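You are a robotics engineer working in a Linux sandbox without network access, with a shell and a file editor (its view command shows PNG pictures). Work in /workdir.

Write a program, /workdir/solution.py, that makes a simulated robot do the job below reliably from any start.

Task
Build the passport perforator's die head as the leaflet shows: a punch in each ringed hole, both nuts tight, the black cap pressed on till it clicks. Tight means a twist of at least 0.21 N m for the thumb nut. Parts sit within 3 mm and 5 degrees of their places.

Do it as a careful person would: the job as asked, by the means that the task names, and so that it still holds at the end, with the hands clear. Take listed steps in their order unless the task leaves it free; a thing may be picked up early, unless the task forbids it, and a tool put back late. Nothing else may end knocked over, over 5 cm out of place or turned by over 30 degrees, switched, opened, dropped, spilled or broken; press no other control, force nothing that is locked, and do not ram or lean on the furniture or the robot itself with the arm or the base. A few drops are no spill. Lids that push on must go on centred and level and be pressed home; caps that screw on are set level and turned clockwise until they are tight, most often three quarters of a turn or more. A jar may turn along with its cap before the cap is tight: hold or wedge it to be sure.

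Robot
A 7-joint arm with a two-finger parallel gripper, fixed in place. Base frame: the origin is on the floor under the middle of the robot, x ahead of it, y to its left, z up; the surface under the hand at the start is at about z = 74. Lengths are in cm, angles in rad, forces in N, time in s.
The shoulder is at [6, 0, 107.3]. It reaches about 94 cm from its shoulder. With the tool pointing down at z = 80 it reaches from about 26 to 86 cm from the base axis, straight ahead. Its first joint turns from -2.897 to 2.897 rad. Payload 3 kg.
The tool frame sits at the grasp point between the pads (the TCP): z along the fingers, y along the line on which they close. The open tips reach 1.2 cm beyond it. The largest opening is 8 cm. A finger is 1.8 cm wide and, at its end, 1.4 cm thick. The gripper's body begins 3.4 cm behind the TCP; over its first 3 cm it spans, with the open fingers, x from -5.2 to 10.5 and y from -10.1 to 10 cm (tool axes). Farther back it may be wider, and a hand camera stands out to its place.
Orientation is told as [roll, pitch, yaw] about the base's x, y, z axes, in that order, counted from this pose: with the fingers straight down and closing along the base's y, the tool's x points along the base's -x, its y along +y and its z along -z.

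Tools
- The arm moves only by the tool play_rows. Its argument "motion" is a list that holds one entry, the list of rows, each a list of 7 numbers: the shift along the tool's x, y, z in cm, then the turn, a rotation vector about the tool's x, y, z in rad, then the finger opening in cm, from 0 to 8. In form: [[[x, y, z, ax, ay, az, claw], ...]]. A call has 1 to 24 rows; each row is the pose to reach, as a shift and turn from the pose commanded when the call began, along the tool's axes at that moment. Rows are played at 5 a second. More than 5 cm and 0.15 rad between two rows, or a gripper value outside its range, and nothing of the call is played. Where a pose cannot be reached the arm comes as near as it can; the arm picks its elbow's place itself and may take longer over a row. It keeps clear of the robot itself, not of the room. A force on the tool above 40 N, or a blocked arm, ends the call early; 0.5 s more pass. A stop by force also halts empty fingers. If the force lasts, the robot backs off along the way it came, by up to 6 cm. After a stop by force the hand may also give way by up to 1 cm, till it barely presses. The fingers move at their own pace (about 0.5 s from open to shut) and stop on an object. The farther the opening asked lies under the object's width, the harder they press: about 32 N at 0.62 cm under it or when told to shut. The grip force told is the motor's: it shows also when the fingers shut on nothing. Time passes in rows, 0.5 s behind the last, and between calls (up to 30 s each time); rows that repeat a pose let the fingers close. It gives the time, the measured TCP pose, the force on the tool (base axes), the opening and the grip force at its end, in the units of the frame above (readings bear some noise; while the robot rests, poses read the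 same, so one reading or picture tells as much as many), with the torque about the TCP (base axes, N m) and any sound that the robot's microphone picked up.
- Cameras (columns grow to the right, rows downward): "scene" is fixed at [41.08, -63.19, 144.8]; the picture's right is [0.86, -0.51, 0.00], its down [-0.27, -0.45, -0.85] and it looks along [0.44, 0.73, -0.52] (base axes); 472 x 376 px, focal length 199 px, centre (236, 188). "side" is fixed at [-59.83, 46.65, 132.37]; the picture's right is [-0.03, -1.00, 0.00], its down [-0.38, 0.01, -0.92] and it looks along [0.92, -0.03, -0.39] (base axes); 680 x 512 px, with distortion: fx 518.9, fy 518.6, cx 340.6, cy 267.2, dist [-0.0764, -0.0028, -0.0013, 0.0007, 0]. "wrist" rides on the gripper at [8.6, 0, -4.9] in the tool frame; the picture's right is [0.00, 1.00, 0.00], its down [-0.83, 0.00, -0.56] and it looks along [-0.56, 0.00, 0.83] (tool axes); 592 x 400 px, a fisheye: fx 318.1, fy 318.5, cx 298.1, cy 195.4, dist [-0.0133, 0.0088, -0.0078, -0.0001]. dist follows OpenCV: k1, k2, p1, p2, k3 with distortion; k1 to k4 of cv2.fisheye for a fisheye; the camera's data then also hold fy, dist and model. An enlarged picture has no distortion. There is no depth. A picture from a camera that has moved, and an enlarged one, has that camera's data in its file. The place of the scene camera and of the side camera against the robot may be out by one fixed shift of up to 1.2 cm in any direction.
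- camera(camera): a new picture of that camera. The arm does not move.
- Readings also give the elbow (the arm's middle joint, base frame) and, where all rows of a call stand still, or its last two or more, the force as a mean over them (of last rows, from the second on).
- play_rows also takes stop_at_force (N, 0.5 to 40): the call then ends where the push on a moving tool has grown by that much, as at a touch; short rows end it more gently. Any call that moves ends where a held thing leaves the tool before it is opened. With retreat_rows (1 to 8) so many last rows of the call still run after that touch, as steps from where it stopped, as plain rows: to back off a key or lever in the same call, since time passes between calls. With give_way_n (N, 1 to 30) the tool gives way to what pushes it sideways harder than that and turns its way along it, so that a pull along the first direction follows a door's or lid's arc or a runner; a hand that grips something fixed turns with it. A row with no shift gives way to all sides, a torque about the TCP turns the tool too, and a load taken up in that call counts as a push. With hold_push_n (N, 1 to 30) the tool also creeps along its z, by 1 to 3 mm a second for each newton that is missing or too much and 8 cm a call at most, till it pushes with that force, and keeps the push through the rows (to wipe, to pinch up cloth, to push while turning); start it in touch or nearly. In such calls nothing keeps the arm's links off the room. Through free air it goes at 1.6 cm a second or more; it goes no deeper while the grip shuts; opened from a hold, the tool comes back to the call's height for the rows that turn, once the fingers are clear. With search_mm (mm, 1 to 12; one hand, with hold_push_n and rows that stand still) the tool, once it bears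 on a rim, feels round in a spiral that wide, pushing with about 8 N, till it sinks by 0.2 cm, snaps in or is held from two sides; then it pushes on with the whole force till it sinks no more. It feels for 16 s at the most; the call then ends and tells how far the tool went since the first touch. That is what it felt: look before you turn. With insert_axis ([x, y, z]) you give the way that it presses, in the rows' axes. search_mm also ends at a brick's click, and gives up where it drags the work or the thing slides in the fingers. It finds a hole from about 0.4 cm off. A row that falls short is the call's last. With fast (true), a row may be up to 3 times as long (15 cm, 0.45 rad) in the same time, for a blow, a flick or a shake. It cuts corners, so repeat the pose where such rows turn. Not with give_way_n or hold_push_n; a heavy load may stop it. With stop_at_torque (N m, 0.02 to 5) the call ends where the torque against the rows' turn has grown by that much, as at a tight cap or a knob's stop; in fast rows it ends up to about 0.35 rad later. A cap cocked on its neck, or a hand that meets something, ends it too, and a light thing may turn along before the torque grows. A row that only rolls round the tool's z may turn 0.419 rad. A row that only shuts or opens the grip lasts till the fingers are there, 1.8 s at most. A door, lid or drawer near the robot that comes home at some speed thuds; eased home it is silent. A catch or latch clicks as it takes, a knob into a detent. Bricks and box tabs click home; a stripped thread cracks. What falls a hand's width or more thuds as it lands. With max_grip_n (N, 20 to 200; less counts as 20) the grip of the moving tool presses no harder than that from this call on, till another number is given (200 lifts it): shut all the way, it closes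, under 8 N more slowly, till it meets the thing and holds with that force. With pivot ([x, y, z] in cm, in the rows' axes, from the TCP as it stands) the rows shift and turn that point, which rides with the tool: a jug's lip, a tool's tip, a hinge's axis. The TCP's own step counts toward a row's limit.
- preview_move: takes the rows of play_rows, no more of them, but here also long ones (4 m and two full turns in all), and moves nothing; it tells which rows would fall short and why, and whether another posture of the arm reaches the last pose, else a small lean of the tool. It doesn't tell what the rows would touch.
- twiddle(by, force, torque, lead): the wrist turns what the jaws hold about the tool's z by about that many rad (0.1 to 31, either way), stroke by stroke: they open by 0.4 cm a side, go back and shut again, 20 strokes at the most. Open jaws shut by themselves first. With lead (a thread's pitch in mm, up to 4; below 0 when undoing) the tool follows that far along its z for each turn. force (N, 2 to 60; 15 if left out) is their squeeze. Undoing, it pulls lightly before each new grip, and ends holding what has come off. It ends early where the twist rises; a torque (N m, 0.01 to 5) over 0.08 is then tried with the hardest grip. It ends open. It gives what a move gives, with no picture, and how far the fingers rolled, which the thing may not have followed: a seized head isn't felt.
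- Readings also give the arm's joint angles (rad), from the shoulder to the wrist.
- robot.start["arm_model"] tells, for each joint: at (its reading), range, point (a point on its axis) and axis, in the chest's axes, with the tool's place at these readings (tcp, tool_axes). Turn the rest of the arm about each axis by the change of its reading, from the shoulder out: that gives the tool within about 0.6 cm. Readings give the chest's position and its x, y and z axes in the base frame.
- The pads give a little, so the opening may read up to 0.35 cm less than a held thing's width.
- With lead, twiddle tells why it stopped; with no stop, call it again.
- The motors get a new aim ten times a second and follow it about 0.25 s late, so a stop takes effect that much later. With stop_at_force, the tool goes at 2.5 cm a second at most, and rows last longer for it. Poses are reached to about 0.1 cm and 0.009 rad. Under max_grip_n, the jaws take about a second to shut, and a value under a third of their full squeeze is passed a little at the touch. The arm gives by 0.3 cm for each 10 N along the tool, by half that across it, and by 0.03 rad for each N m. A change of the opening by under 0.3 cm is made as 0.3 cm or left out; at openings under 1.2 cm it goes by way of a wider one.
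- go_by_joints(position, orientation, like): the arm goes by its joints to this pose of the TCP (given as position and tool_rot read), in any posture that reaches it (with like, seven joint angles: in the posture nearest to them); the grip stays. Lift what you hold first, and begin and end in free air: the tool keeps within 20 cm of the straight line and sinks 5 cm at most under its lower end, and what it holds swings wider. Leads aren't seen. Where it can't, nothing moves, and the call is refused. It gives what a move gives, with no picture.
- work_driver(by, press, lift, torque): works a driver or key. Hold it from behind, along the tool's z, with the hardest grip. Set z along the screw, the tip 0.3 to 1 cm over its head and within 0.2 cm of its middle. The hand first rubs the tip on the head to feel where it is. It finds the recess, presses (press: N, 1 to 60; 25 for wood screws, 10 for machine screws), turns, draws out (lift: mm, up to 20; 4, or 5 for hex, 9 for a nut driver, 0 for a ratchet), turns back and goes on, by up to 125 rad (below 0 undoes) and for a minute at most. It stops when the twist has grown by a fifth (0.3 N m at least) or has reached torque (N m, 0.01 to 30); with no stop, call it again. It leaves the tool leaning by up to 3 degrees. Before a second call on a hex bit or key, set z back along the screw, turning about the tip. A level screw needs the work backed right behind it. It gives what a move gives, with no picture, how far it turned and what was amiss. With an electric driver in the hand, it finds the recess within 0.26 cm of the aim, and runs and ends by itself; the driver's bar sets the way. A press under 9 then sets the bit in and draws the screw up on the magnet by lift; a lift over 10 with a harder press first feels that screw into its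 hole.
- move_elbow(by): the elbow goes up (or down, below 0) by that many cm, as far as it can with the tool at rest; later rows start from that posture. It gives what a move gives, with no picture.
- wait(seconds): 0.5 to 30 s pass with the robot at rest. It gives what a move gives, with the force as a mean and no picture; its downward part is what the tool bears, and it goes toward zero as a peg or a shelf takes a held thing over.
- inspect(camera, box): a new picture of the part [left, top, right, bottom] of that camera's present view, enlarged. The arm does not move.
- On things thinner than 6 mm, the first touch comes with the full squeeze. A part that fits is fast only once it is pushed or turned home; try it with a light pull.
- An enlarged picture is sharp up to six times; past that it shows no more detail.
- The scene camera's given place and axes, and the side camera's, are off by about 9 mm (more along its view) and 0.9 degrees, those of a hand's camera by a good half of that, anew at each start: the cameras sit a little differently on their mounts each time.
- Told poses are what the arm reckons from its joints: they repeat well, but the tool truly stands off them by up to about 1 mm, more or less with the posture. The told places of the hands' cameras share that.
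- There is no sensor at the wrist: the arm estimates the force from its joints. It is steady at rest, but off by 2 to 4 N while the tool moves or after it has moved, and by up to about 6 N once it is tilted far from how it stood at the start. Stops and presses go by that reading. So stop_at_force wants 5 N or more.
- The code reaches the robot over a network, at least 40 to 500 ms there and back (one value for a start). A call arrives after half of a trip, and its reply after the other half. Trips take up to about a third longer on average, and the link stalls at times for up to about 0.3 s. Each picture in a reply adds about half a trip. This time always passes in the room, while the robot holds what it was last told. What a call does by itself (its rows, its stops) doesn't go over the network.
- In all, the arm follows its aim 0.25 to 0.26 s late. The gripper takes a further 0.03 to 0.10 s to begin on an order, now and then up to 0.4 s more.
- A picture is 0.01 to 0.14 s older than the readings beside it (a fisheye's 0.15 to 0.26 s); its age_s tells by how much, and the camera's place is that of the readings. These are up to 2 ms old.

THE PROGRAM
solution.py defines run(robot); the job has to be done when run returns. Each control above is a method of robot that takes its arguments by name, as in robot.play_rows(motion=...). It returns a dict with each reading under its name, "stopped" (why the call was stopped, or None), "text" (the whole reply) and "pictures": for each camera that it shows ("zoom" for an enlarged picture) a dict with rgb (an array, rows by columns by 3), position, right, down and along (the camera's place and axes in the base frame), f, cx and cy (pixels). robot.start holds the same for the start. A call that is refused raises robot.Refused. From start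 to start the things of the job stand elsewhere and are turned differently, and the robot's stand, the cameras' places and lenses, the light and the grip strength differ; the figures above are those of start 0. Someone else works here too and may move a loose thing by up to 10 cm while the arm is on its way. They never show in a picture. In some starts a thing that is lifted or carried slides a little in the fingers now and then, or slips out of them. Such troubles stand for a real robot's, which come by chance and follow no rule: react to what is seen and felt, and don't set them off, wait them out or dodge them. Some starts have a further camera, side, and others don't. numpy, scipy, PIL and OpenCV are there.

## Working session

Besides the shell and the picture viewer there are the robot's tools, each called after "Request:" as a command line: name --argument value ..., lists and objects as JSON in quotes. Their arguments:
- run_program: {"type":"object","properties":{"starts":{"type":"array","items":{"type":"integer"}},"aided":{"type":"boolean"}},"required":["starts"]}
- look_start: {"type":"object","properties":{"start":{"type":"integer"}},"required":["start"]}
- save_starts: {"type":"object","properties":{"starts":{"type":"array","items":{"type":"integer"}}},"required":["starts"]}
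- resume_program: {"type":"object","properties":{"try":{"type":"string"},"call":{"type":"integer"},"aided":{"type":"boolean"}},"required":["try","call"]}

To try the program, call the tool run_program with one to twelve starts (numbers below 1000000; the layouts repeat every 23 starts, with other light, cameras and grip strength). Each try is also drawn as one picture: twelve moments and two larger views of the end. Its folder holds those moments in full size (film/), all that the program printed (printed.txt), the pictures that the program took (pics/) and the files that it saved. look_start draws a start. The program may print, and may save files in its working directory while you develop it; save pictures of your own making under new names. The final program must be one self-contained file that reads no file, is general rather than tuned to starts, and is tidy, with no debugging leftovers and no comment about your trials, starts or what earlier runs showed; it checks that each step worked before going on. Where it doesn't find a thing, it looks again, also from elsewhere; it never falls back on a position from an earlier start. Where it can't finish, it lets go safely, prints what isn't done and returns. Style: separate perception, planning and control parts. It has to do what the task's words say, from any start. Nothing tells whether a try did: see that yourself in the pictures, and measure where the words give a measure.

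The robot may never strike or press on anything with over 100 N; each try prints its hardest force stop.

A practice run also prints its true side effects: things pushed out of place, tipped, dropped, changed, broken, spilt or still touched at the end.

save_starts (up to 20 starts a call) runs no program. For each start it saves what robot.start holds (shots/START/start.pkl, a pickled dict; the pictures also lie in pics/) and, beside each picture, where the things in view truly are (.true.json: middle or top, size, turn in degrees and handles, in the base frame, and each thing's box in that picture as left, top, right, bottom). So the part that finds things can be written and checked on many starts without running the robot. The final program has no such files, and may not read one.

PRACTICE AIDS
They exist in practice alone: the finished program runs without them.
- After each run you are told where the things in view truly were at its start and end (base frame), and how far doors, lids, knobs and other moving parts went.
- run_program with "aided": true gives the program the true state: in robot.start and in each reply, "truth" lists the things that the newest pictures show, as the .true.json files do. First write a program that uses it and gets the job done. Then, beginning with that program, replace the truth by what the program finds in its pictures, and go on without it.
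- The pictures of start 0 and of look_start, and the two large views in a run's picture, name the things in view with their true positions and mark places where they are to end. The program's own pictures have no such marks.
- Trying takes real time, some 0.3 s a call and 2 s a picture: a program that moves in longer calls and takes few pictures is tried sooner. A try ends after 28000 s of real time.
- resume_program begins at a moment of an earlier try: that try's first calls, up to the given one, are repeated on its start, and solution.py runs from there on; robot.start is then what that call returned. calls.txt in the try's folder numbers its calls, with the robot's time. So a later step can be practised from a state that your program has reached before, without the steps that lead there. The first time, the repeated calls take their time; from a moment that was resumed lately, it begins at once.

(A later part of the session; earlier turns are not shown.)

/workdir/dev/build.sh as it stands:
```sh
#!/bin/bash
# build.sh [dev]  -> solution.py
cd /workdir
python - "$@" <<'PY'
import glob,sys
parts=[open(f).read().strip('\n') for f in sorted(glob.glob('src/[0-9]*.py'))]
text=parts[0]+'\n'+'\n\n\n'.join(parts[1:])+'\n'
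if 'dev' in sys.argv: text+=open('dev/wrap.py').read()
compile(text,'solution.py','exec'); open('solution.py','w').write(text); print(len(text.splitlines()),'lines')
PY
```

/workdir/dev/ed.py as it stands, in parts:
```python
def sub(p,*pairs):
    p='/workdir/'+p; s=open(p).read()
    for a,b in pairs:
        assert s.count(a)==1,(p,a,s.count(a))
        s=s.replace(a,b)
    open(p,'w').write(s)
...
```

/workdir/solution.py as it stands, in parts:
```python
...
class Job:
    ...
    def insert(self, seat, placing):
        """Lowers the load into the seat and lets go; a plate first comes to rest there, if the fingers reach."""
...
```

```bash
cd /workdir; echo '{}' > dev/cfg.json; cat src/70_job.py
```

```text
class Handler:
    """Looks round, travels, picks parts up and sets them down."""

    SURVEY_HEIGHT = TABLE + 30.5
    SURVEY_RINGS = ((42, 0.0, 0.25), (58, -1.5, 0.35), (68, -3.0, 0.45))
    SURVEY_STEP = 0.37

    def __init__(self, robot):
        self.arm = Arm(robot)
        self.eye = Eye(robot, self.arm)
        self.kinematics = Kinematics(robot.start)
        self.scene = Scene()
        self.middle_bearing = self.kinematics.bearing(self.arm.aim.p)
        self.tried_grasps, self.suspects, self.sweeps = [], [], 0

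    def planner(self, *but):
        return Planner(self.kinematics, self.scene.others(*but), self.arm.aim)

    def go(self, pose, claw=None):
        """Travels to a pose, clear of all things, and keeps the elbow up."""
        claw = self.arm.claw if claw is None else claw
        for _ in range(3):
            path = self.planner().route(pose, max(claw, self.arm.gap), self.arm.load)
            if path is None:
                raise Mishap("there is no free way")
            arrived = self.arm.play(path + [pose], claw)
            if self.arm.stopped:
                raise Mishap(f"the arm was stopped on its way ({self.arm.stopped})", self.arm.pose.p)
            self.lift_elbow(0.45 if arrived else 0.1)
            if arrived:
                return
        raise Mishap("the arm doesn't get there")

    def lift_elbow(self, slack):
        """Brings the arm back to its elbow-up posture, from high enough for the hand's dip on the way."""
        here = self.arm.aim
        joints = self.kinematics.solve(here)
        if joints is None or abs(joints - self.arm.joints).max() < slack:
            return
        lift = self.planner().headroom(self.arm.joints, joints, self.arm.gap, self.arm.load)
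        if lift == 0:
            self.arm.swing(here, joints)
        elif lift and self.kinematics.solve(here.raised(lift)) is not None:
            self.arm.move(here.raised(lift))
            self.arm.swing(here.raised(lift), joints)
            self.arm.move(here)

    def lookout(self, pose, points, shifts):
        """The pose, shifted as little as needed for the camera to see the points past the load."""
        planner, load = self.planner(), self.arm.load

        def cost(tool):
            room = planner.room(tool, self.arm.gap, load, 1.0)
            shown = Outlook(tool, self.arm.gap, self.eye.mount, load).shows(points).mean()
            return planner.strain(tool) + 0.05 * tool.distance(pose) - 3 * shown - 5 * room

        return min((pose.shifted(shift) for shift in shifts), key=cost)

    def ring_views(self, ring, bearings):
        """Views from high up along an arc round the shoulder, from the nearer end on."""
        radius, spin, pitch = ring
        here = self.kinematics.bearing(self.arm.aim.p)
        views = []
        for bearing in sorted((b for b in bearings if abs(b) < 2.5), reverse=here > np.mean(bearings)):
            pose = self.kinematics.from_polar(radius, bearing, self.SURVEY_HEIGHT, spin, pitch)
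            if self.arm.swing(pose, self.kinematics.solve(pose)):
                views.append(self.eye.view())
        return views

    def stagger(self):
        """The share of a step by which a sweep is shifted, so that each looks from other places."""
        self.sweeps += 1
        return 0.38 * (self.sweeps - 1) % 1

    def rise_to_sweep(self):
        """Goes up to the height of the sweeps, clear of the things that are known."""
        if self.scene.things:
            here = self.kinematics.bearing(self.arm.aim.p)
            self.go(self.kinematics.from_polar(50, here, self.SURVEY_HEIGHT, -1.0, 0.3), 8.0)

    def first_sweep(self):
        """Finds which way the things lie, with a wider sweep if few show; gives the bearings swept and the views."""
        first = self.middle_bearing + self.SURVEY_STEP * self.stagger()
        swept, views = np.zeros(0), []
        for steps in ((-2, -1, 0, 1, 2), (-3, 3), (-4, 4)):
            bearings = first + self.SURVEY_STEP * np.array(steps)
            swept, views = np.r_[swept, bearings], views + self.ring_views(self.SURVEY_RINGS[0], bearings)
            spots = [spot for spot in calibrate(self.eye.mount, views)
                     if abs(spot[2] - TABLE - 12) < 16 and 35 < np.hypot(*spot[:2]) < 100]
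            if len(spots) > 15:
                self.middle_bearing = np.percentile([self.kinematics.bearing(spot) for spot in spots], (5, 95)).mean()
                break
        return swept, views

    def survey(self):
        """Looks over the whole table and finds the things on it."""
        self.rise_to_sweep()
        swept, views = self.first_sweep()
        bearings = self.middle_bearing + self.SURVEY_STEP * np.arange(-2.5, 3)
        further = [b for b in bearings if abs(swept - b).min() > 0.6 * self.SURVEY_STEP]
        views += self.ring_views(self.SURVEY_RINGS[0], further) if further else []
        for ring in self.SURVEY_RINGS[1:]:
            views += self.ring_views(ring, bearings)
        corners = np.array([self.kinematics.from_polar(radius, self.middle_bearing + bearing, 0, 0).p[:2]
                            for radius in (24, 100) for bearing in np.linspace(-1.3, 1.3, 9)])
        self.scene.survey(views, corners.min(0), corners.max(0))
        found = [self.kinematics.bearing(thing.middle) for thing in self.scene.things]
        if found:
            self.middle_bearing = (min(found) + max(found)) / 2

    def look_round(self, place, radius=16.0, closely=False):
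        """Looks at a place from several sides and brings the scene up to date there."""
        centre = np.array([*place[:2], TABLE + 1])
        views = []
        for pose in self.planner().viewpoints(centre, 1.7 * radius, 8.0):
            if self.arm.load:
                pose = self.lookout(pose, centre + circle(radius / 2, 0)[0], [*circle(12, 0, count=8)[0], 0 * UP])
            self.go(pose, None if self.arm.load else 8.0)
            views.append(self.eye.view())
            if closely:
                views.append(self.eye.close_up(place, 4.5))
        if views:
            self.scene.revise(views, centre, radius)

    def look_at_stack(self):
        self.look_round(self.scene.stack()[0].pose.p, 12.0)

    def follow_hint(self):
        """Looks closely at a place where a missing part may have shown, if there is one."""
        hinted = [shape for shape in self.scene.parts_missing() if shape in self.scene.hints]
        if hinted:
            self.look_round(self.scene.hints.pop(hinted[0]), 12.0, closely=True)

    def search_table(self):
        """Looks over the whole table for what is missing, each time from other places."""
        bearings = self.middle_bearing + self.SURVEY_STEP * (np.arange(-3, 3) + self.stagger())
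        self.rise_to_sweep()
        views = [view for ring in self.SURVEY_RINGS for view in self.ring_views(ring, bearings)]
        self.scene.revise(views, self.kinematics.from_polar(45, self.middle_bearing, TABLE, 0).p, 55)

    def check_place(self, target):
        """Makes sure by a view from here that the target, and the things round it, are still in their places."""
        views = [self.eye.view()]
        neighbours = [thing for thing in self.scene.near(target.middle, 14)
                      if thing not in (target, *self.suspects) and self.scene.in_sight(thing, views)]
        gone = [thing for thing in neighbours if not self.scene.still_there(thing, views)]
        self.suspects += gone
        if target.shape.round and not self.scene.in_sight(target, views, 0.4):
            views += self.side_views(target)
        elif target.shape.round and target.pose.tilt > 0.05:
            views.append(self.eye.close_up(target.middle, 3.5))
        if not self.scene.track(target, views, usual_doubt(target.shape, target.pose) / 2):
            self.scene.forget(target)
            raise Mishap(f"the {target.shape.name} isn't in its place", target.middle)
        if gone:
            raise Mishap(f"things have moved round the {target.shape.name}", target.middle)

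    def side_views(self, thing):
        """Close views of a thing that is hidden from here, from where it shows; the hand then comes back."""
        here, others, views = self.arm.aim, self.scene.others(thing), []
        for pose in self.planner().viewpoints(thing.middle, 22, self.arm.gap):
            if Sighting(Outlook(pose, self.arm.gap, self.eye.mount), thing.shape, thing.pose, others).share > 0.4:
                self.go(pose)
                views.append(self.eye.close_up(thing.middle, 3.5))
        self.go(here)
        return views

    def pick(self, thing, use_cost, cramped=False):
        """Takes a thing up; False if there is no way to grasp it."""
        seen_from = None
        for _ in range(4):
            grasp, _ = self.planner(thing).grasp(thing, use_cost, self.tried_grasps, cramped)
            if grasp is None:
                return False
            hover = grasp.tool.raised(HOVER)
            if seen_from and seen_from.distance(hover) < 2.5 and seen_from.angle(hover) < 0.6:
                break
            self.tried_grasps.append(grasp.tool)
            self.go(hover, grasp.width + FINGER_ROOM)
            self.tried_grasps.pop()
            self.check_place(thing)
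            seen_from = hover
        self.tried_grasps.append(grasp.tool)
        self.take(thing, grasp)
        self.arm.move(hover)
        return True

    def take(self, thing, grasp):
        """Comes down round a thing from just above, shuts the fingers on it and draws it gently free."""
        hover = grasp.tool.raised(HOVER)
        self.arm.move(hover, grasp.width + FINGER_ROOM)
        if not self.arm.descend(grasp.tool.raised(-0.05 * (grasp.width == PLATE_WIDTH)), 0.5):
            self.scene.forget(thing)
            raise Mishap(f"the fingers didn't get down round the {thing.shape.name}", thing.middle)
        self.arm.set_fingers(0.0)
        if not grasp.fits(self.arm.gap):
            self.scene.forget(thing)
            raise Mishap(f"the fingers didn't shut on the {thing.shape.name}", thing.middle)
        self.arm.load = Load(thing, self.arm.pose.inverse() @ thing.pose, min(grasp.width, self.arm.gap + 0.4))
        self.scene.take(thing)
        if self.arm.feel(grasp.tool.raised(SHANK), 0.5, 20) > 1.0:
            self.release(HOVER * UP)
            raise Mishap(f"the {thing.shape.name} is stuck", thing.middle)

    def drag_free(self, plate):
        """Drags a plate toward where it can be grasped, if there is a way, and looks where it is then."""
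        planner = self.planner(plate)
        way = planner.dragging(plate, self.scene.table) or planner.hauling(plate)
        if way is None:
            raise Mishap(f"the {plate.shape.name} can't be grasped", plate.middle)
        tool, shift = way
        self.go(tool.raised(HOVER), 0.0)
        self.arm.feel(tool.raised(-1.0), 0.25)
        self.arm.wipe(shift, 14)
        self.arm.move(self.arm.aim.raised(HOVER))
        self.look_round(plate.middle + shift)

    def track_load(self, views):
        """Finds from views how the load sits in the fingers; False if it doesn't show there."""
        load, tool = self.arm.load, self.arm.pose
        square = squeezed(load.grip, load.thing.shape)
        guesses = [(square, (0.12, 0.03, 0.12, 0.01, 0.04, 0.01)), (load.grip, (0.12, 0.05, 0.12, 0.03, 0.04, 0.01)),
                   (square, (0.4, 0.04, 0.4, 0.03, 0.2, 0.03))]
        if load.thing.shape is NUT:
            guesses.append((turned_over(square, NUT), guesses[0][1]))
        views = [view.but(carried=[]) for view in views]
        matcher = Matcher(load.thing.shape, views, self.scene.things, tool.R, tool.R @ (0.4 * UP - square.p))
        fits = [matcher.fit(tool @ grip, doubt, either_way=load.thing.shape.round) for grip, doubt in guesses]
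        pose, rating = matcher.best([pose for pose, _ in fits])
        if rating > LEAST_RATING:
            load.grip = tool.inverse() @ pose
        return rating > LEAST_RATING

    def release(self, retreat):
        """Lets go of the load where it is and shifts the hand away."""
        load, self.arm.load = self.arm.load, None
        load.thing.pose = self.arm.pose @ load.grip
        self.scene.put(load.thing)
        self.arm.set_fingers(load.width + FINGER_ROOM)
        self.arm.move(self.arm.aim.shifted(retreat))

    def free_spots(self, thing, near):
        """A choice of spots for a part; more for a plate, since the way it points matters."""
        spots = self.planner(thing).free_spots(thing.shape, self.scene.table, near)
        return list(itertools.islice(spots, 0, 35 if thing.shape.round else 84, 7))

    def stowing_cost(self, thing):
        """A function that rates a load of this thing by how upright it can be set down."""
        planner, spots = self.planner(thing), self.free_spots(thing, thing.middle)[:1 if thing.shape.round else 8]
        return lambda load: next((3 * tilt for tilt, *_ in planner.stowings(load, spots)), np.inf)

    def set_aside(self, use_cost=None):
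        """Puts the load on a free spot of the table, if it can be so that a grasp for its use is then possible."""
        load, planner = self.arm.load, self.planner()
        if not load.upside_down:
            self.track_load([self.eye.view()])
        spots = [spot for near in (self.arm.pose.p, load.thing.middle) for spot in self.free_spots(load.thing, near)]
        ways = list(itertools.islice(planner.stowings(load, spots), 12))
        if not ways:
            raise Mishap(f"there is no free spot for the {load.thing.shape.name}")
        handy = (way for way in ways if use_cost and planner.grasp(Thing(load.thing.shape, way[2]), use_cost)[0])
        _, placing, rest = next(handy, ways[0])
        tool = (placing.goal @ load.grip.inverse()).raised(placing.drop)
        self.go(tool.raised(HOVER))
        self.arm.descend(tool, 0.3)
        self.release(load.retreat(tool))
        load.thing.pose = rest
        if load.upside_down:
            self.scene.forget(load.thing)
            self.look_round(rest.p)

    def let_go(self):
        """Sets the load on a free spot or, failing that, on whatever is under it."""
        try:
            self.set_aside()
        except Mishap:
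            if self.arm.load and not self.arm.lost_load():
                height = hand_height(self.arm.pose, self.arm.gap, self.arm.load)
                self.arm.descend(self.arm.aim.raised(0.1 - height))
                self.release(HOVER * UP)

    def get_clear(self):
        """Lets go of what isn't a load, and lifts the hand out from between the things."""
        if self.arm.lost_load():
            self.arm.load, self.scene.held = None, []
        if not self.arm.load and self.arm.claw == 0:
            self.arm.set_fingers(min(8.0, self.arm.gap + FINGER_ROOM))
        low = hand_height(self.arm.pose, self.arm.gap, self.arm.load)
        self.arm.play(straight(self.arm.aim, self.arm.aim.raised(np.clip(POST_TOP + 1.5 - low, 0.5, 10))))

    def recover(self, place):
        """Gets the hand clear after a mishap, and looks ever more widely for what has changed."""
        place = self.arm.pose.p if self.arm.lost_load() else place
        self.get_clear()
        if not self.scene.stack():
            return
        if place is not None:
            self.look_round(place)
        for look in (self.follow_hint, self.look_at_stack, self.follow_hint, self.search_table, self.follow_hint):
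            if self.scene.parts_missing() and not self.arm.load:
                look()


class Job:
    """Builds the die head step by step."""

    PITCH = 0.125
    NUT_GRIP = 30
    TRIES = 8

    def __init__(self, robot):
        self.hand = Handler(robot)
        self.arm, self.eye, self.scene = self.hand.arm, self.hand.eye, self.hand.scene
        self.refused = robot.Refused

    def steps(self):
        """The leaflet's steps in their order: what is done, and how."""
        seats = [(f"seat a {seat.shape.name}", partial(self.fill, seat)) for seat in SEATS]
        nuts = [(f"{verb} a thumb nut", partial(action, seat))
                for verb, action in (("run down", self.run_down), ("tighten", self.tighten))
                for seat in SEATS if seat.shape is NUT]
        return [("find the parts", self.find_parts), *seats[:-1], *nuts, seats[-1],
                ("press the cap home", self.press_cap)]

    def run(self):
        steps = self.steps()
        try:
            while steps:
                self.persist(steps[0][1])
                steps.pop(0)
        except Exception as trouble:
            left = ", ".join(f"{name} ({count}x)" for name, count in Counter(name for name, _ in steps).items())
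            print(f"Stopped: {trouble}. Not done: {left}.")
        else:
            print("The die head is built.")
        self.stand_clear()

    def persist(self, step):
        """Tries a step till it works, with a recovery after each mishap."""
        trouble = None
        for _ in range(self.TRIES):
            try:
                if trouble:
                    self.hand.recover(trouble.place)
                return step()
            except Mishap as mishap:
                trouble = mishap
        raise trouble

    def stand_clear(self):
        """Puts down what the hand still holds and lifts it away."""
        try:
            self.hand.get_clear()
            if self.arm.load:
                self.hand.let_go()
            self.arm.move(self.arm.aim.raised(np.clip(TABLE + 22 - self.arm.aim.p[2], 0, 12)))
        except (Mishap, self.refused) as trouble:
            print(f"The hand isn't clear: {trouble}.")

    def find_parts(self):
        """Surveys the table; a few parts may stay unseen for now, but not before they were looked for again."""
        self.hand.survey()
        if not self.scene.all(SHOE) or len(self.scene.parts_missing()) > (3 if self.hand.sweeps > 1 else 0):
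            raise Mishap("the parts aren't in sight")

    def base(self, shape):
        return next(thing for thing in self.scene.stack() if thing.shape is shape)

    def placing(self, seat, planner, load, turns=36):
        return planner.placing(load, alike(seat.pose(self.base(seat.base)), seat.shape, turns), seat.entry, seat.drop)

    def seat_cost(self, seat, planner):
        """A function that rates a load for the seat."""
        return lambda load: self.placing(seat, planner, load, 12)[1]

    def fetch(self, seat):
        """Takes up a part for the seat, first one that has landed on the stack; False if it was only got free."""
        parts = sorted(self.scene.loose(seat.shape), key=lambda part: -self.hand.kinematics.polar(part.pose)[0])
        if not parts:
            raise Mishap(f"no loose {seat.shape.name} is in sight")
        strays = [part for part in parts if part.middle[2] > TABLE + 2.5]
        if self.pick_any(strays, seat):
            return True
        if any(map(self.make_room, strays)):
            return False
        if self.pick_any([part for part in parts if part not in strays], seat):
            return True
        if seat.shape.round:
            raise Mishap(f"the {seat.shape.name} can't be grasped", parts[0].middle)
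        self.hand.drag_free(parts[0])
        return False

    def make_room(self, stray):
        """Sets aside the seated punch that is nearest to a stray part; False if there is none to take."""
        def gap(punch):
            return np.linalg.norm(stray.cloud() - punch.pose(UP * PUNCH.height), axis=1).min()

        for punch in sorted((part for part in self.scene.top() if part.shape is PUNCH), key=gap):
            if gap(punch) < 3.0 and self.hand.pick(punch, self.hand.stowing_cost(punch)):
                self.hand.set_aside()
                return True
        return False

    def pick_any(self, parts, seat):
        """Takes up one of the parts, with a grasp that suits the seat or else to set it down more handily."""
        return (any(self.hand.pick(part, self.seat_cost(seat, self.hand.planner(part))) for part in parts)
                or any(self.hand.pick(part, self.hand.stowing_cost(part), cramped=True) for part in parts))

    def fill(self, last):
        """Sees to it that a seat, and each seat before it, has its part; gives that of the last."""
        seats = SEATS[:SEATS.index(last) + 1]
        for _ in range(16):
            parts = {seat: self.scene.occupant(seat) for seat in SEATS if seat in seats or seat.shape is last.shape}
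            empty = [seat for seat in seats if parts[seat] is None]
            if not empty:
                return parts[last]
            if self.arm.load and self.arm.load.thing.shape is not empty[0].shape:
                self.hand.set_aside()
            if self.arm.load or self.fetch(empty[0]):
                self.deliver(empty[0])
        raise Mishap(f"no grasp of the {last.shape.name} suits its seat")

    def deliver(self, seat):
        """Puts the load on the seat or, if it can't go there as it is held, sets it down for a better grasp."""
        part, placing = self.arm.load.thing, self.arm.load.misses < 2 and self.sight(seat)
        if placing:
            self.insert(seat, placing)
            self.confirm(seat, part)
        else:
            self.hand.set_aside(self.seat_cost(seat, self.hand.planner()))

    def sight(self, seat):
        """Brings the load over the seat and measures both; gives the placing, or None if the grasp doesn't suit."""
        load, base = self.arm.load, self.base(seat.base)
        for _ in range(3):
            placing, _ = self.placing(seat, self.hand.planner(), load)
            if placing is None:
                return None
            hover = (placing.goal @ load.grip.inverse()).raised(seat.entry + 1.6)
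            self.hand.go(hover if seat.shape.round else self.plate_lookout(hover))
            on_base = base.pose.inverse() @ placing.goal
            views = [self.eye.view()]
            if seat.shape.round:
                views.append(self.eye.close_up(seat.pose(base).p + (seat.entry + 1.6) * UP, 3.2))
            if not self.hand.track_load(views):
                load.misses += 1
                raise Mishap(f"the {seat.shape.name} doesn't show in the fingers")
            if not self.scene.track_stack(views, base):
                load.misses += 1
                raise Mishap("the stack doesn't show in its place", base.middle)
            if not self.scene.check_top(views):
                self.hand.set_aside()
                raise Mishap("a part has left its seat", base.middle)
            placing, _ = self.hand.planner().placing(load, [base.pose @ on_base], seat.entry, seat.drop)
            if placing and (placing.goal @ load.grip.inverse()).angle(hover) < 0.15:
                return placing
        return None

    def plate_lookout(self, hover):
        """A pose near the hover from which the plate hides neither the posts nor the parts it is to lie on."""
        shoe = self.base(SHOE).pose
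        posts = [shoe(circle(0.7, z, x)[0]) for x in POSTS for z in (POST_TOP - 1, POST_TOP)]
        below = [part.middle + circle(0.7, 1.0)[0] for part in self.scene.top()]
        shifts = [side * reach * shoe.R[:, 1] for side in (-1, 1) for reach in (4.5, 6, 7.5, 9, 10.5)]
        return self.hand.lookout(hover, np.vstack(posts + below), shifts)

    def insert(self, seat, placing):
        """Lowers the load into the seat and lets go; a plate first comes to rest there, if the fingers reach."""
        tool = placing.goal @ self.arm.load.grip.inverse()
        lowest = tool.p[2] + (placing.drop or (0.05 if seat.shape.round else -0.12))
        self.arm.move(tool.raised(seat.entry + 1.6))
        self.arm.line_up(tool.raised(seat.entry + 0.3))
        for reach in (0.18, 0.18, 0.35, 0):
            self.arm.feel(Pose((*self.arm.aim.p[:2], lowest), self.arm.aim.R), 0.25)
            if self.arm.pose.p[2] - tool.p[2] - placing.drop < 0.3:
                if seat.shape is BACKING_PLATE:
                    self.arm.wiggle(0.15)  # One end may hang on the shoulder that the posts have just over this seat.
                return self.hand.release(max(4.0, seat.entry - placing.drop) * UP)
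            if reach:
                self.arm.wiggle(reach)
        self.arm.load.misses += 1
        raise Mishap(f"the {seat.shape.name} doesn't go home")

    def confirm(self, seat, part):
        """Checks by a view that the part has come to rest in its seat."""
        base = self.base(seat.base)
        part.pose = min(alike(seat.pose(base), part.shape), key=part.pose.angle)
        self.scene.seated.append(part)
        views = [self.eye.view()]
        self.scene.track_stack(views)
        pose = self.scene.locate(part, views, (0.04, 0.04, 0.3, 0.01, 0.01, 0.005))
        if pose is None or pose.distance(part.pose) > 0.35 or not seat.holds(Thing(part.shape, pose), base):
            self.scene.seated.remove(part)
            raise Mishap(f"the {part.shape.name} isn't in its seat", base.middle)
        if not self.scene.check_top(views):
            raise Mishap("a part has left its seat", base.middle)

    def over_nut(self, nut, spin, rise=0.0):
        return Pose(nut.pose.p + (1.55 + rise) * UP, hand_axes(self.hand.kinematics.bearing(nut.pose.p) - spin))

    def gauge(self, nut):
        """Looks at a nut from above it; tells how far it has yet to go down."""
        self.hand.go(self.over_nut(nut, self.hand.kinematics.spin(self.arm.aim), 4.0), 3.8)
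        views = [self.eye.view(), self.eye.close_up(nut.middle, 3.0)]
        plate = self.base(BACKING_PLATE)
        if not self.scene.track_stack(views) or not self.scene.track(nut, views, (0.02, 0.02, 0.25, 0, 0, 0)):
            raise Mishap("the thumb nut doesn't show on its post", nut.middle)
        return plate.pose.inverse()(nut.pose.p)[2] - 0.6

    def strokes(self, nut, angle):
        """Turns a nut clockwise by the angle, stroke by stroke, following it down."""
        kinematics = self.hand.kinematics
        offset = self.arm.joints[6] - kinematics.spin(self.arm.pose)
        low, high = kinematics.low[6] - offset + 0.25, kinematics.high[6] - offset - 0.25
        count = int(angle / (high - low)) + 1
        stroke = angle / count
        low = np.clip(kinematics.spin(self.arm.aim), low, high - stroke)
        self.hand.go(self.over_nut(nut, low, 3.0), 3.8)
        if not self.arm.descend(self.over_nut(nut, low)):
            raise Mishap("the fingers didn't get down round the thumb nut")
        spins = np.linspace(low, low + stroke, int(stroke / 0.4) + 2)
        for number in range(count):
            if number:
                self.arm.play([self.over_nut(nut, spin) for spin in spins[::-1]], 3.8)
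            sink = (spins - low) * self.PITCH / (2 * np.pi)
            path = [self.over_nut(nut, spin, -depth) for spin, depth in zip(spins, sink)]
            if not self.arm.play(path, 0.0, max_grip_n=self.NUT_GRIP):
                raise Mishap(f"turning the thumb nut was stopped ({self.arm.stopped})")
            nut.pose = nut.pose.raised(-sink[-1])
        self.arm.set_fingers(3.8)

    def run_down(self, seat):
        """Screws a nut down to just over the plate, so that neither nut tips the plate."""
        nut = self.fill(seat)
        for _ in range(3):
            height = self.gauge(nut)
            if height < 0.22:
                return
            self.strokes(nut, (height - 0.08) / self.PITCH * 2 * np.pi)
        raise Mishap("the thumb nut doesn't run down")

    def tighten(self, seat):
        """Turns a nut till the twist has risen, then once more with the full grip."""
        nut = self.fill(seat)
        self.gauge(nut)
        if not self.arm.descend(self.over_nut(nut, self.hand.kinematics.spin(self.arm.aim))):
            raise Mishap("the fingers didn't get down round the thumb nut")
        for _ in range(2):
            self.arm.twiddle(by=12.0, lead=10 * self.PITCH, torque=0.26)
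            if self.arm.stopped:
                break
        self.gauge(nut)
        self.strokes(nut, 2.0)
        if self.gauge(nut) > 0.25:
            raise Mishap("the thumb nut isn't down on the plate")

    def press_cap(self):
        """Presses on the cap with the shut fingers, ever harder till it clicks."""
        cap = self.fill(SEATS[-1])
        spin = self.hand.kinematics.spin(self.arm.aim)
        top = Pose(cap.pose.p + (CAP.height + 1.2) * UP, hand_axes(self.hand.kinematics.bearing(cap.pose.p) - spin))
        self.hand.go(top.raised(2.5), 0.0)
        self.arm.sounds.clear()
        for force in (20, 28, 36):
            self.arm.move(top.raised(0.5))
            self.arm.feel(top.raised(-1.6), 0.1, force)
            if self.arm.sounds:
                break
        self.arm.move(top.raised(4.0))
        if not self.arm.sounds:
            raise Mishap("the cap doesn't click")


def run(robot):
    Job(robot).run()
```

```bash
cd /workdir; cat src/00_head.py src/60_arm.py
```

```text
"""Builds the passport perforator's die head.

Perception fits models of the parts to the wrist camera's pictures, planning finds grasps and
paths that keep clear of the other things, and control carries the leaflet's steps out and
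checks each of them.
"""
# =====================================================================================
# Control
# =====================================================================================


class Mishap(Exception):
    """A step didn't work; it may be tried again after a look round the place, if one is given."""

    def __init__(self, reason, place=None):
        super().__init__(reason)
        self.place = place


class Arm:
    """Moves the hand through poses given in the base frame."""

    ROWS_PER_CALL = 24

    def __init__(self, robot):
        self.robot, self.claw, self.sounds, self.load = robot, 8.0, [], None
        self.read(robot.start)
        self.aim = self.pose

    def read(self, reply):
        self.pose = Pose(reply["position"], Rotation.from_euler("xyz", reply["tool_rot"]).as_matrix() @ FINGERS_DOWN)
        self.gap, self.joints, self.stopped = reply["finger_gap"], reply["joint angles"], reply.get("stopped")
        self.short = "out of reach" in reply.get("text", "")
        self.sounds += [line for line in reply.get("text", "").splitlines() if line.startswith("heard")]

    def lost_load(self):
        return self.load is not None and (self.gap < self.load.width / 2 or "left the tool" in (self.stopped or ""))

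    def play(self, path, claw=None, **options):
        """Goes through the poses; False if the arm was stopped or fell short."""
        self.claw = self.claw if claw is None else claw
        for first in range(0, len(path), self.ROWS_PER_CALL):
            poses = path[first:first + self.ROWS_PER_CALL]
            steps = [self.aim.inverse() @ pose for pose in poses]
            rows = [np.r_[step.p, turn_vector(step.R), self.claw].tolist() for step in steps]
            self.read(self.robot.play_rows(motion=[rows], **options))
            if self.stopped or self.short:
                self.aim = self.pose
                if self.lost_load():
                    raise Mishap(f"the {self.load.thing.shape.name} slipped out of the fingers")
                return False
            self.aim = poses[-1]
        self.aim = self.aim.toward(self.pose, 0.5)
        return True

    def swing(self, pose, joints):
        """Goes by the joints to a pose in free air, in the given posture; False if there is no way."""
        angles = Rotation.from_matrix(pose.R @ FINGERS_DOWN).as_euler("xyz").tolist()
        try:
            self.read(self.robot.go_by_joints(position=pose.p.tolist(), orientation=angles, like=joints.tolist()))
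        except self.robot.Refused:
            return False
        self.aim = self.pose
        if self.stopped:
            raise Mishap(f"the arm was stopped ({self.stopped})")
        return True

    def move(self, pose, claw=None):
        """Goes straight to a pose in free air and comes to rest there."""
        if not self.play(straight(self.aim, pose) + [pose], claw):
            raise Mishap(f"the arm was stopped ({self.stopped or 'out of reach'})")

    def feel(self, pose, step=0.4, force=7.0):
        """Goes toward a pose, slowly at last, till it is there or touches something; tells how far short it is."""
        near = pose.toward(self.aim, min(1, 0.45 / (pose.distance(self.aim) + 1e-6)))
        self.play(straight(self.aim, near, step) + straight(near, pose, min(step, 0.12)), stop_at_force=force)
        return self.pose.distance(pose)

    def descend(self, pose, step=0.4):
        """Feels down to a pose; False if something is in the way. As the force reading wavers, it tries twice."""
        if self.feel(pose, step) < 0.3:
            return True
        self.move(self.aim.raised(0.4))
        return self.feel(pose, step) < 0.3

    def line_up(self, pose):
        """Comes down the last bit to a pose, as exactly as the joints allow."""
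        self.move(pose.raised(0.5))
        for height in (0.25, 0.1, 0.0):
            if height < 0.25 and np.linalg.norm((self.pose.p - pose.p)[:2]) < 0.04 and self.pose.angle(pose) < 0.007:
                break
            self.move(pose.raised(height))

    def wiggle(self, reach):
        """Circles ever wider under a light push, to slip off a rim."""
        middle = self.aim.raised(-0.15)
        path = [middle.nudged([reach * s * np.cos(16 * s), reach * s * np.sin(16 * s), 0, 0, 0, 0.01 * np.sin(25 * s)])
                for s in np.linspace(0.05, 1, 20)]
        self.play(path + [middle], stop_at_force=25)

    def wipe(self, shift, push):
        """Presses down on what is under the fingers and goes along by the shift."""
        path = [self.aim] * 3 + straight(self.aim, self.aim.shifted(shift), 0.25)
        self.play(path, hold_push_n=push, insert_axis=(-UP @ self.aim.R).tolist())
        self.aim = self.pose

    def set_fingers(self, claw):
        self.play([self.aim], claw)

    def twiddle(self, **options):
        self.read(self.robot.twiddle(**options))
        self.aim, self.claw = self.pose, self.gap


class Eye:
    """Takes views with the wrist camera."""

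    def __init__(self, robot, arm):
        self.robot, self.arm = robot, arm
        self.mount = Mount(arm.pose, robot.camera(camera="wrist")["pictures"]["wrist"])

    def situation(self):
        return self.arm.pose, self.arm.gap, self.mount, self.arm.load

    def view(self):
        return View(self.robot.camera(camera="wrist")["pictures"]["wrist"], *self.situation())

    def close_up(self, centre, radius):
        """An enlarged view of a place."""
        lens = self.mount.lens
        local = (self.arm.pose @ self.mount.pose).inverse()(centre)
        half = np.clip(radius / np.linalg.norm(local) * lens.focal[0], 50, 190)
        middle = np.clip(lens.pixels(local), half, lens.size - half)
        box = [int(side) for side in (*(middle - half), *(middle + half))]
        picture = self.robot.inspect(camera="wrist", box=box)["pictures"]["zoom"]
        return View(picture, *self.situation())
```

```bash
cd /workdir; grep -n "class Load" -A22 src/*.py | cut -c1-170; dev/build.sh; awk 'length>120' solution.py | head; grep -n "#" solution.py | grep -v "=====" | cut -c1-170; head -30 solution.py
```

```text
src/55_plan.py:21:class Load:
src/55_plan.py-22-    """A part in the hand; the grip is its pose in the tool's frame, and misses count how often it didn't go home."""
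src/55_plan.py-23-    thing: Thing
src/55_plan.py-24-    grip: Pose
src/55_plan.py-25-    width: float
src/55_plan.py-26-    misses: int = 0
src/55_plan.py-27-
src/55_plan.py-28-    @property
src/55_plan.py-29-    def upside_down(self):
src/55_plan.py-30-        """Whether it is the backing plate, held from its underside; it is then stood on end to fall face up."""
src/55_plan.py-31-        return self.thing.shape is BACKING_PLATE and self.grip.R[2, 2] > 0.5
src/55_plan.py-32-
src/55_plan.py-33-    def retreat(self, tool):
src/55_plan.py-34-        """The shift by which the hand leaves it on the table: up, or back from under a plate that leans on it."""
src/55_plan.py-35-        return -11 * tool.R[:, 2] if self.upside_down else HOVER * UP
src/55_plan.py-36-
src/55_plan.py-37-
src/55_plan.py-38-@dataclass
src/55_plan.py-39-class Placing:
src/55_plan.py-40-    """A pose for the load, and how far over it the fingers have to let go."""
src/55_plan.py-41-    goal: Pose
src/55_plan.py-42-    drop: float
src/55_plan.py-43-
2481 lines
22:# Geometry (cm, rad)
121:# The parts and the hand: solids for planning, edges for seeing
427:HAND_BOXES = [Box((-2.1, 2.1), (-10.2, 10.2), (-7.4, -3.4)),    # The gripper's body, from the front to the back.
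430:              Box((-5.25, -2.1), (-2.2, 2.2), (-10.6, -4.5)),   # Its plug.
431:              Box((8.6, 10.2), (-1.6, 1.6), (-5.7, -4.85)),     # The camera and its bracket.
434:              Box((-5.5, 5.5), (-5.5, 5.5), (-27.0, -10.6))]    # The wrist.
438:# Perception
1194:            rating *= 1 + ramp(matcher.paint(pose), 0.3, 0.6)  # Its outline mirrors what it lies on, and is faint.
1254:# Planning
1776:# Control
2383:                    self.arm.wiggle(0.15)  # One end may hang on the shoulder that the posts have just over this seat.
"""Builds the passport perforator's die head.

Perception fits models of the parts to the wrist camera's pictures, planning finds grasps and
paths that keep clear of the other things, and control carries the leaflet's steps out and
checks each of them.
"""
import copy
import itertools
from collections import Counter
from dataclasses import dataclass
from functools import partial

import cv2
import numpy as np
from scipy.linalg import block_diag
from scipy.ndimage import gaussian_filter1d, maximum_filter
from scipy.optimize import least_squares
from scipy.spatial import ConvexHull, cKDTree
from scipy.spatial.transform import Rotation

# =====================================================================================
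# Geometry (cm, rad)
# =====================================================================================

UP = np.array([0.0, 0.0, 1.0])
FINGERS_DOWN = np.diag([-1.0, 1.0, -1.0])


def turn(vector):
    """The rotation matrix of a rotation vector."""
```

```bash
cd /workdir; python - <<'E'
import sys; sys.path.insert(0,'dev')
from ed import sub
sub('src/55_plan.py',('''"""A part in the hand; the grip is its pose in the tool's frame, and misses count how often it didn't go home."""''','''"""A part in the hand; the grip is its pose in the tool's frame, and misses count the failed goes at its seat."""'''))
E
dev/build.sh; awk 'length>120' solution.py | head; grep -n "open(\|pickle\|truth\|import os\|import json" solution.py | head; cp solution.py tmp/solution_049_clean.py; rm -rf tmp/src_049; cp -r src tmp/src_049; tail -5 solution.py
```

```text
2481 lines
            raise Mishap("the cap doesn't click")


def run(robot):
    Job(robot).run()
```

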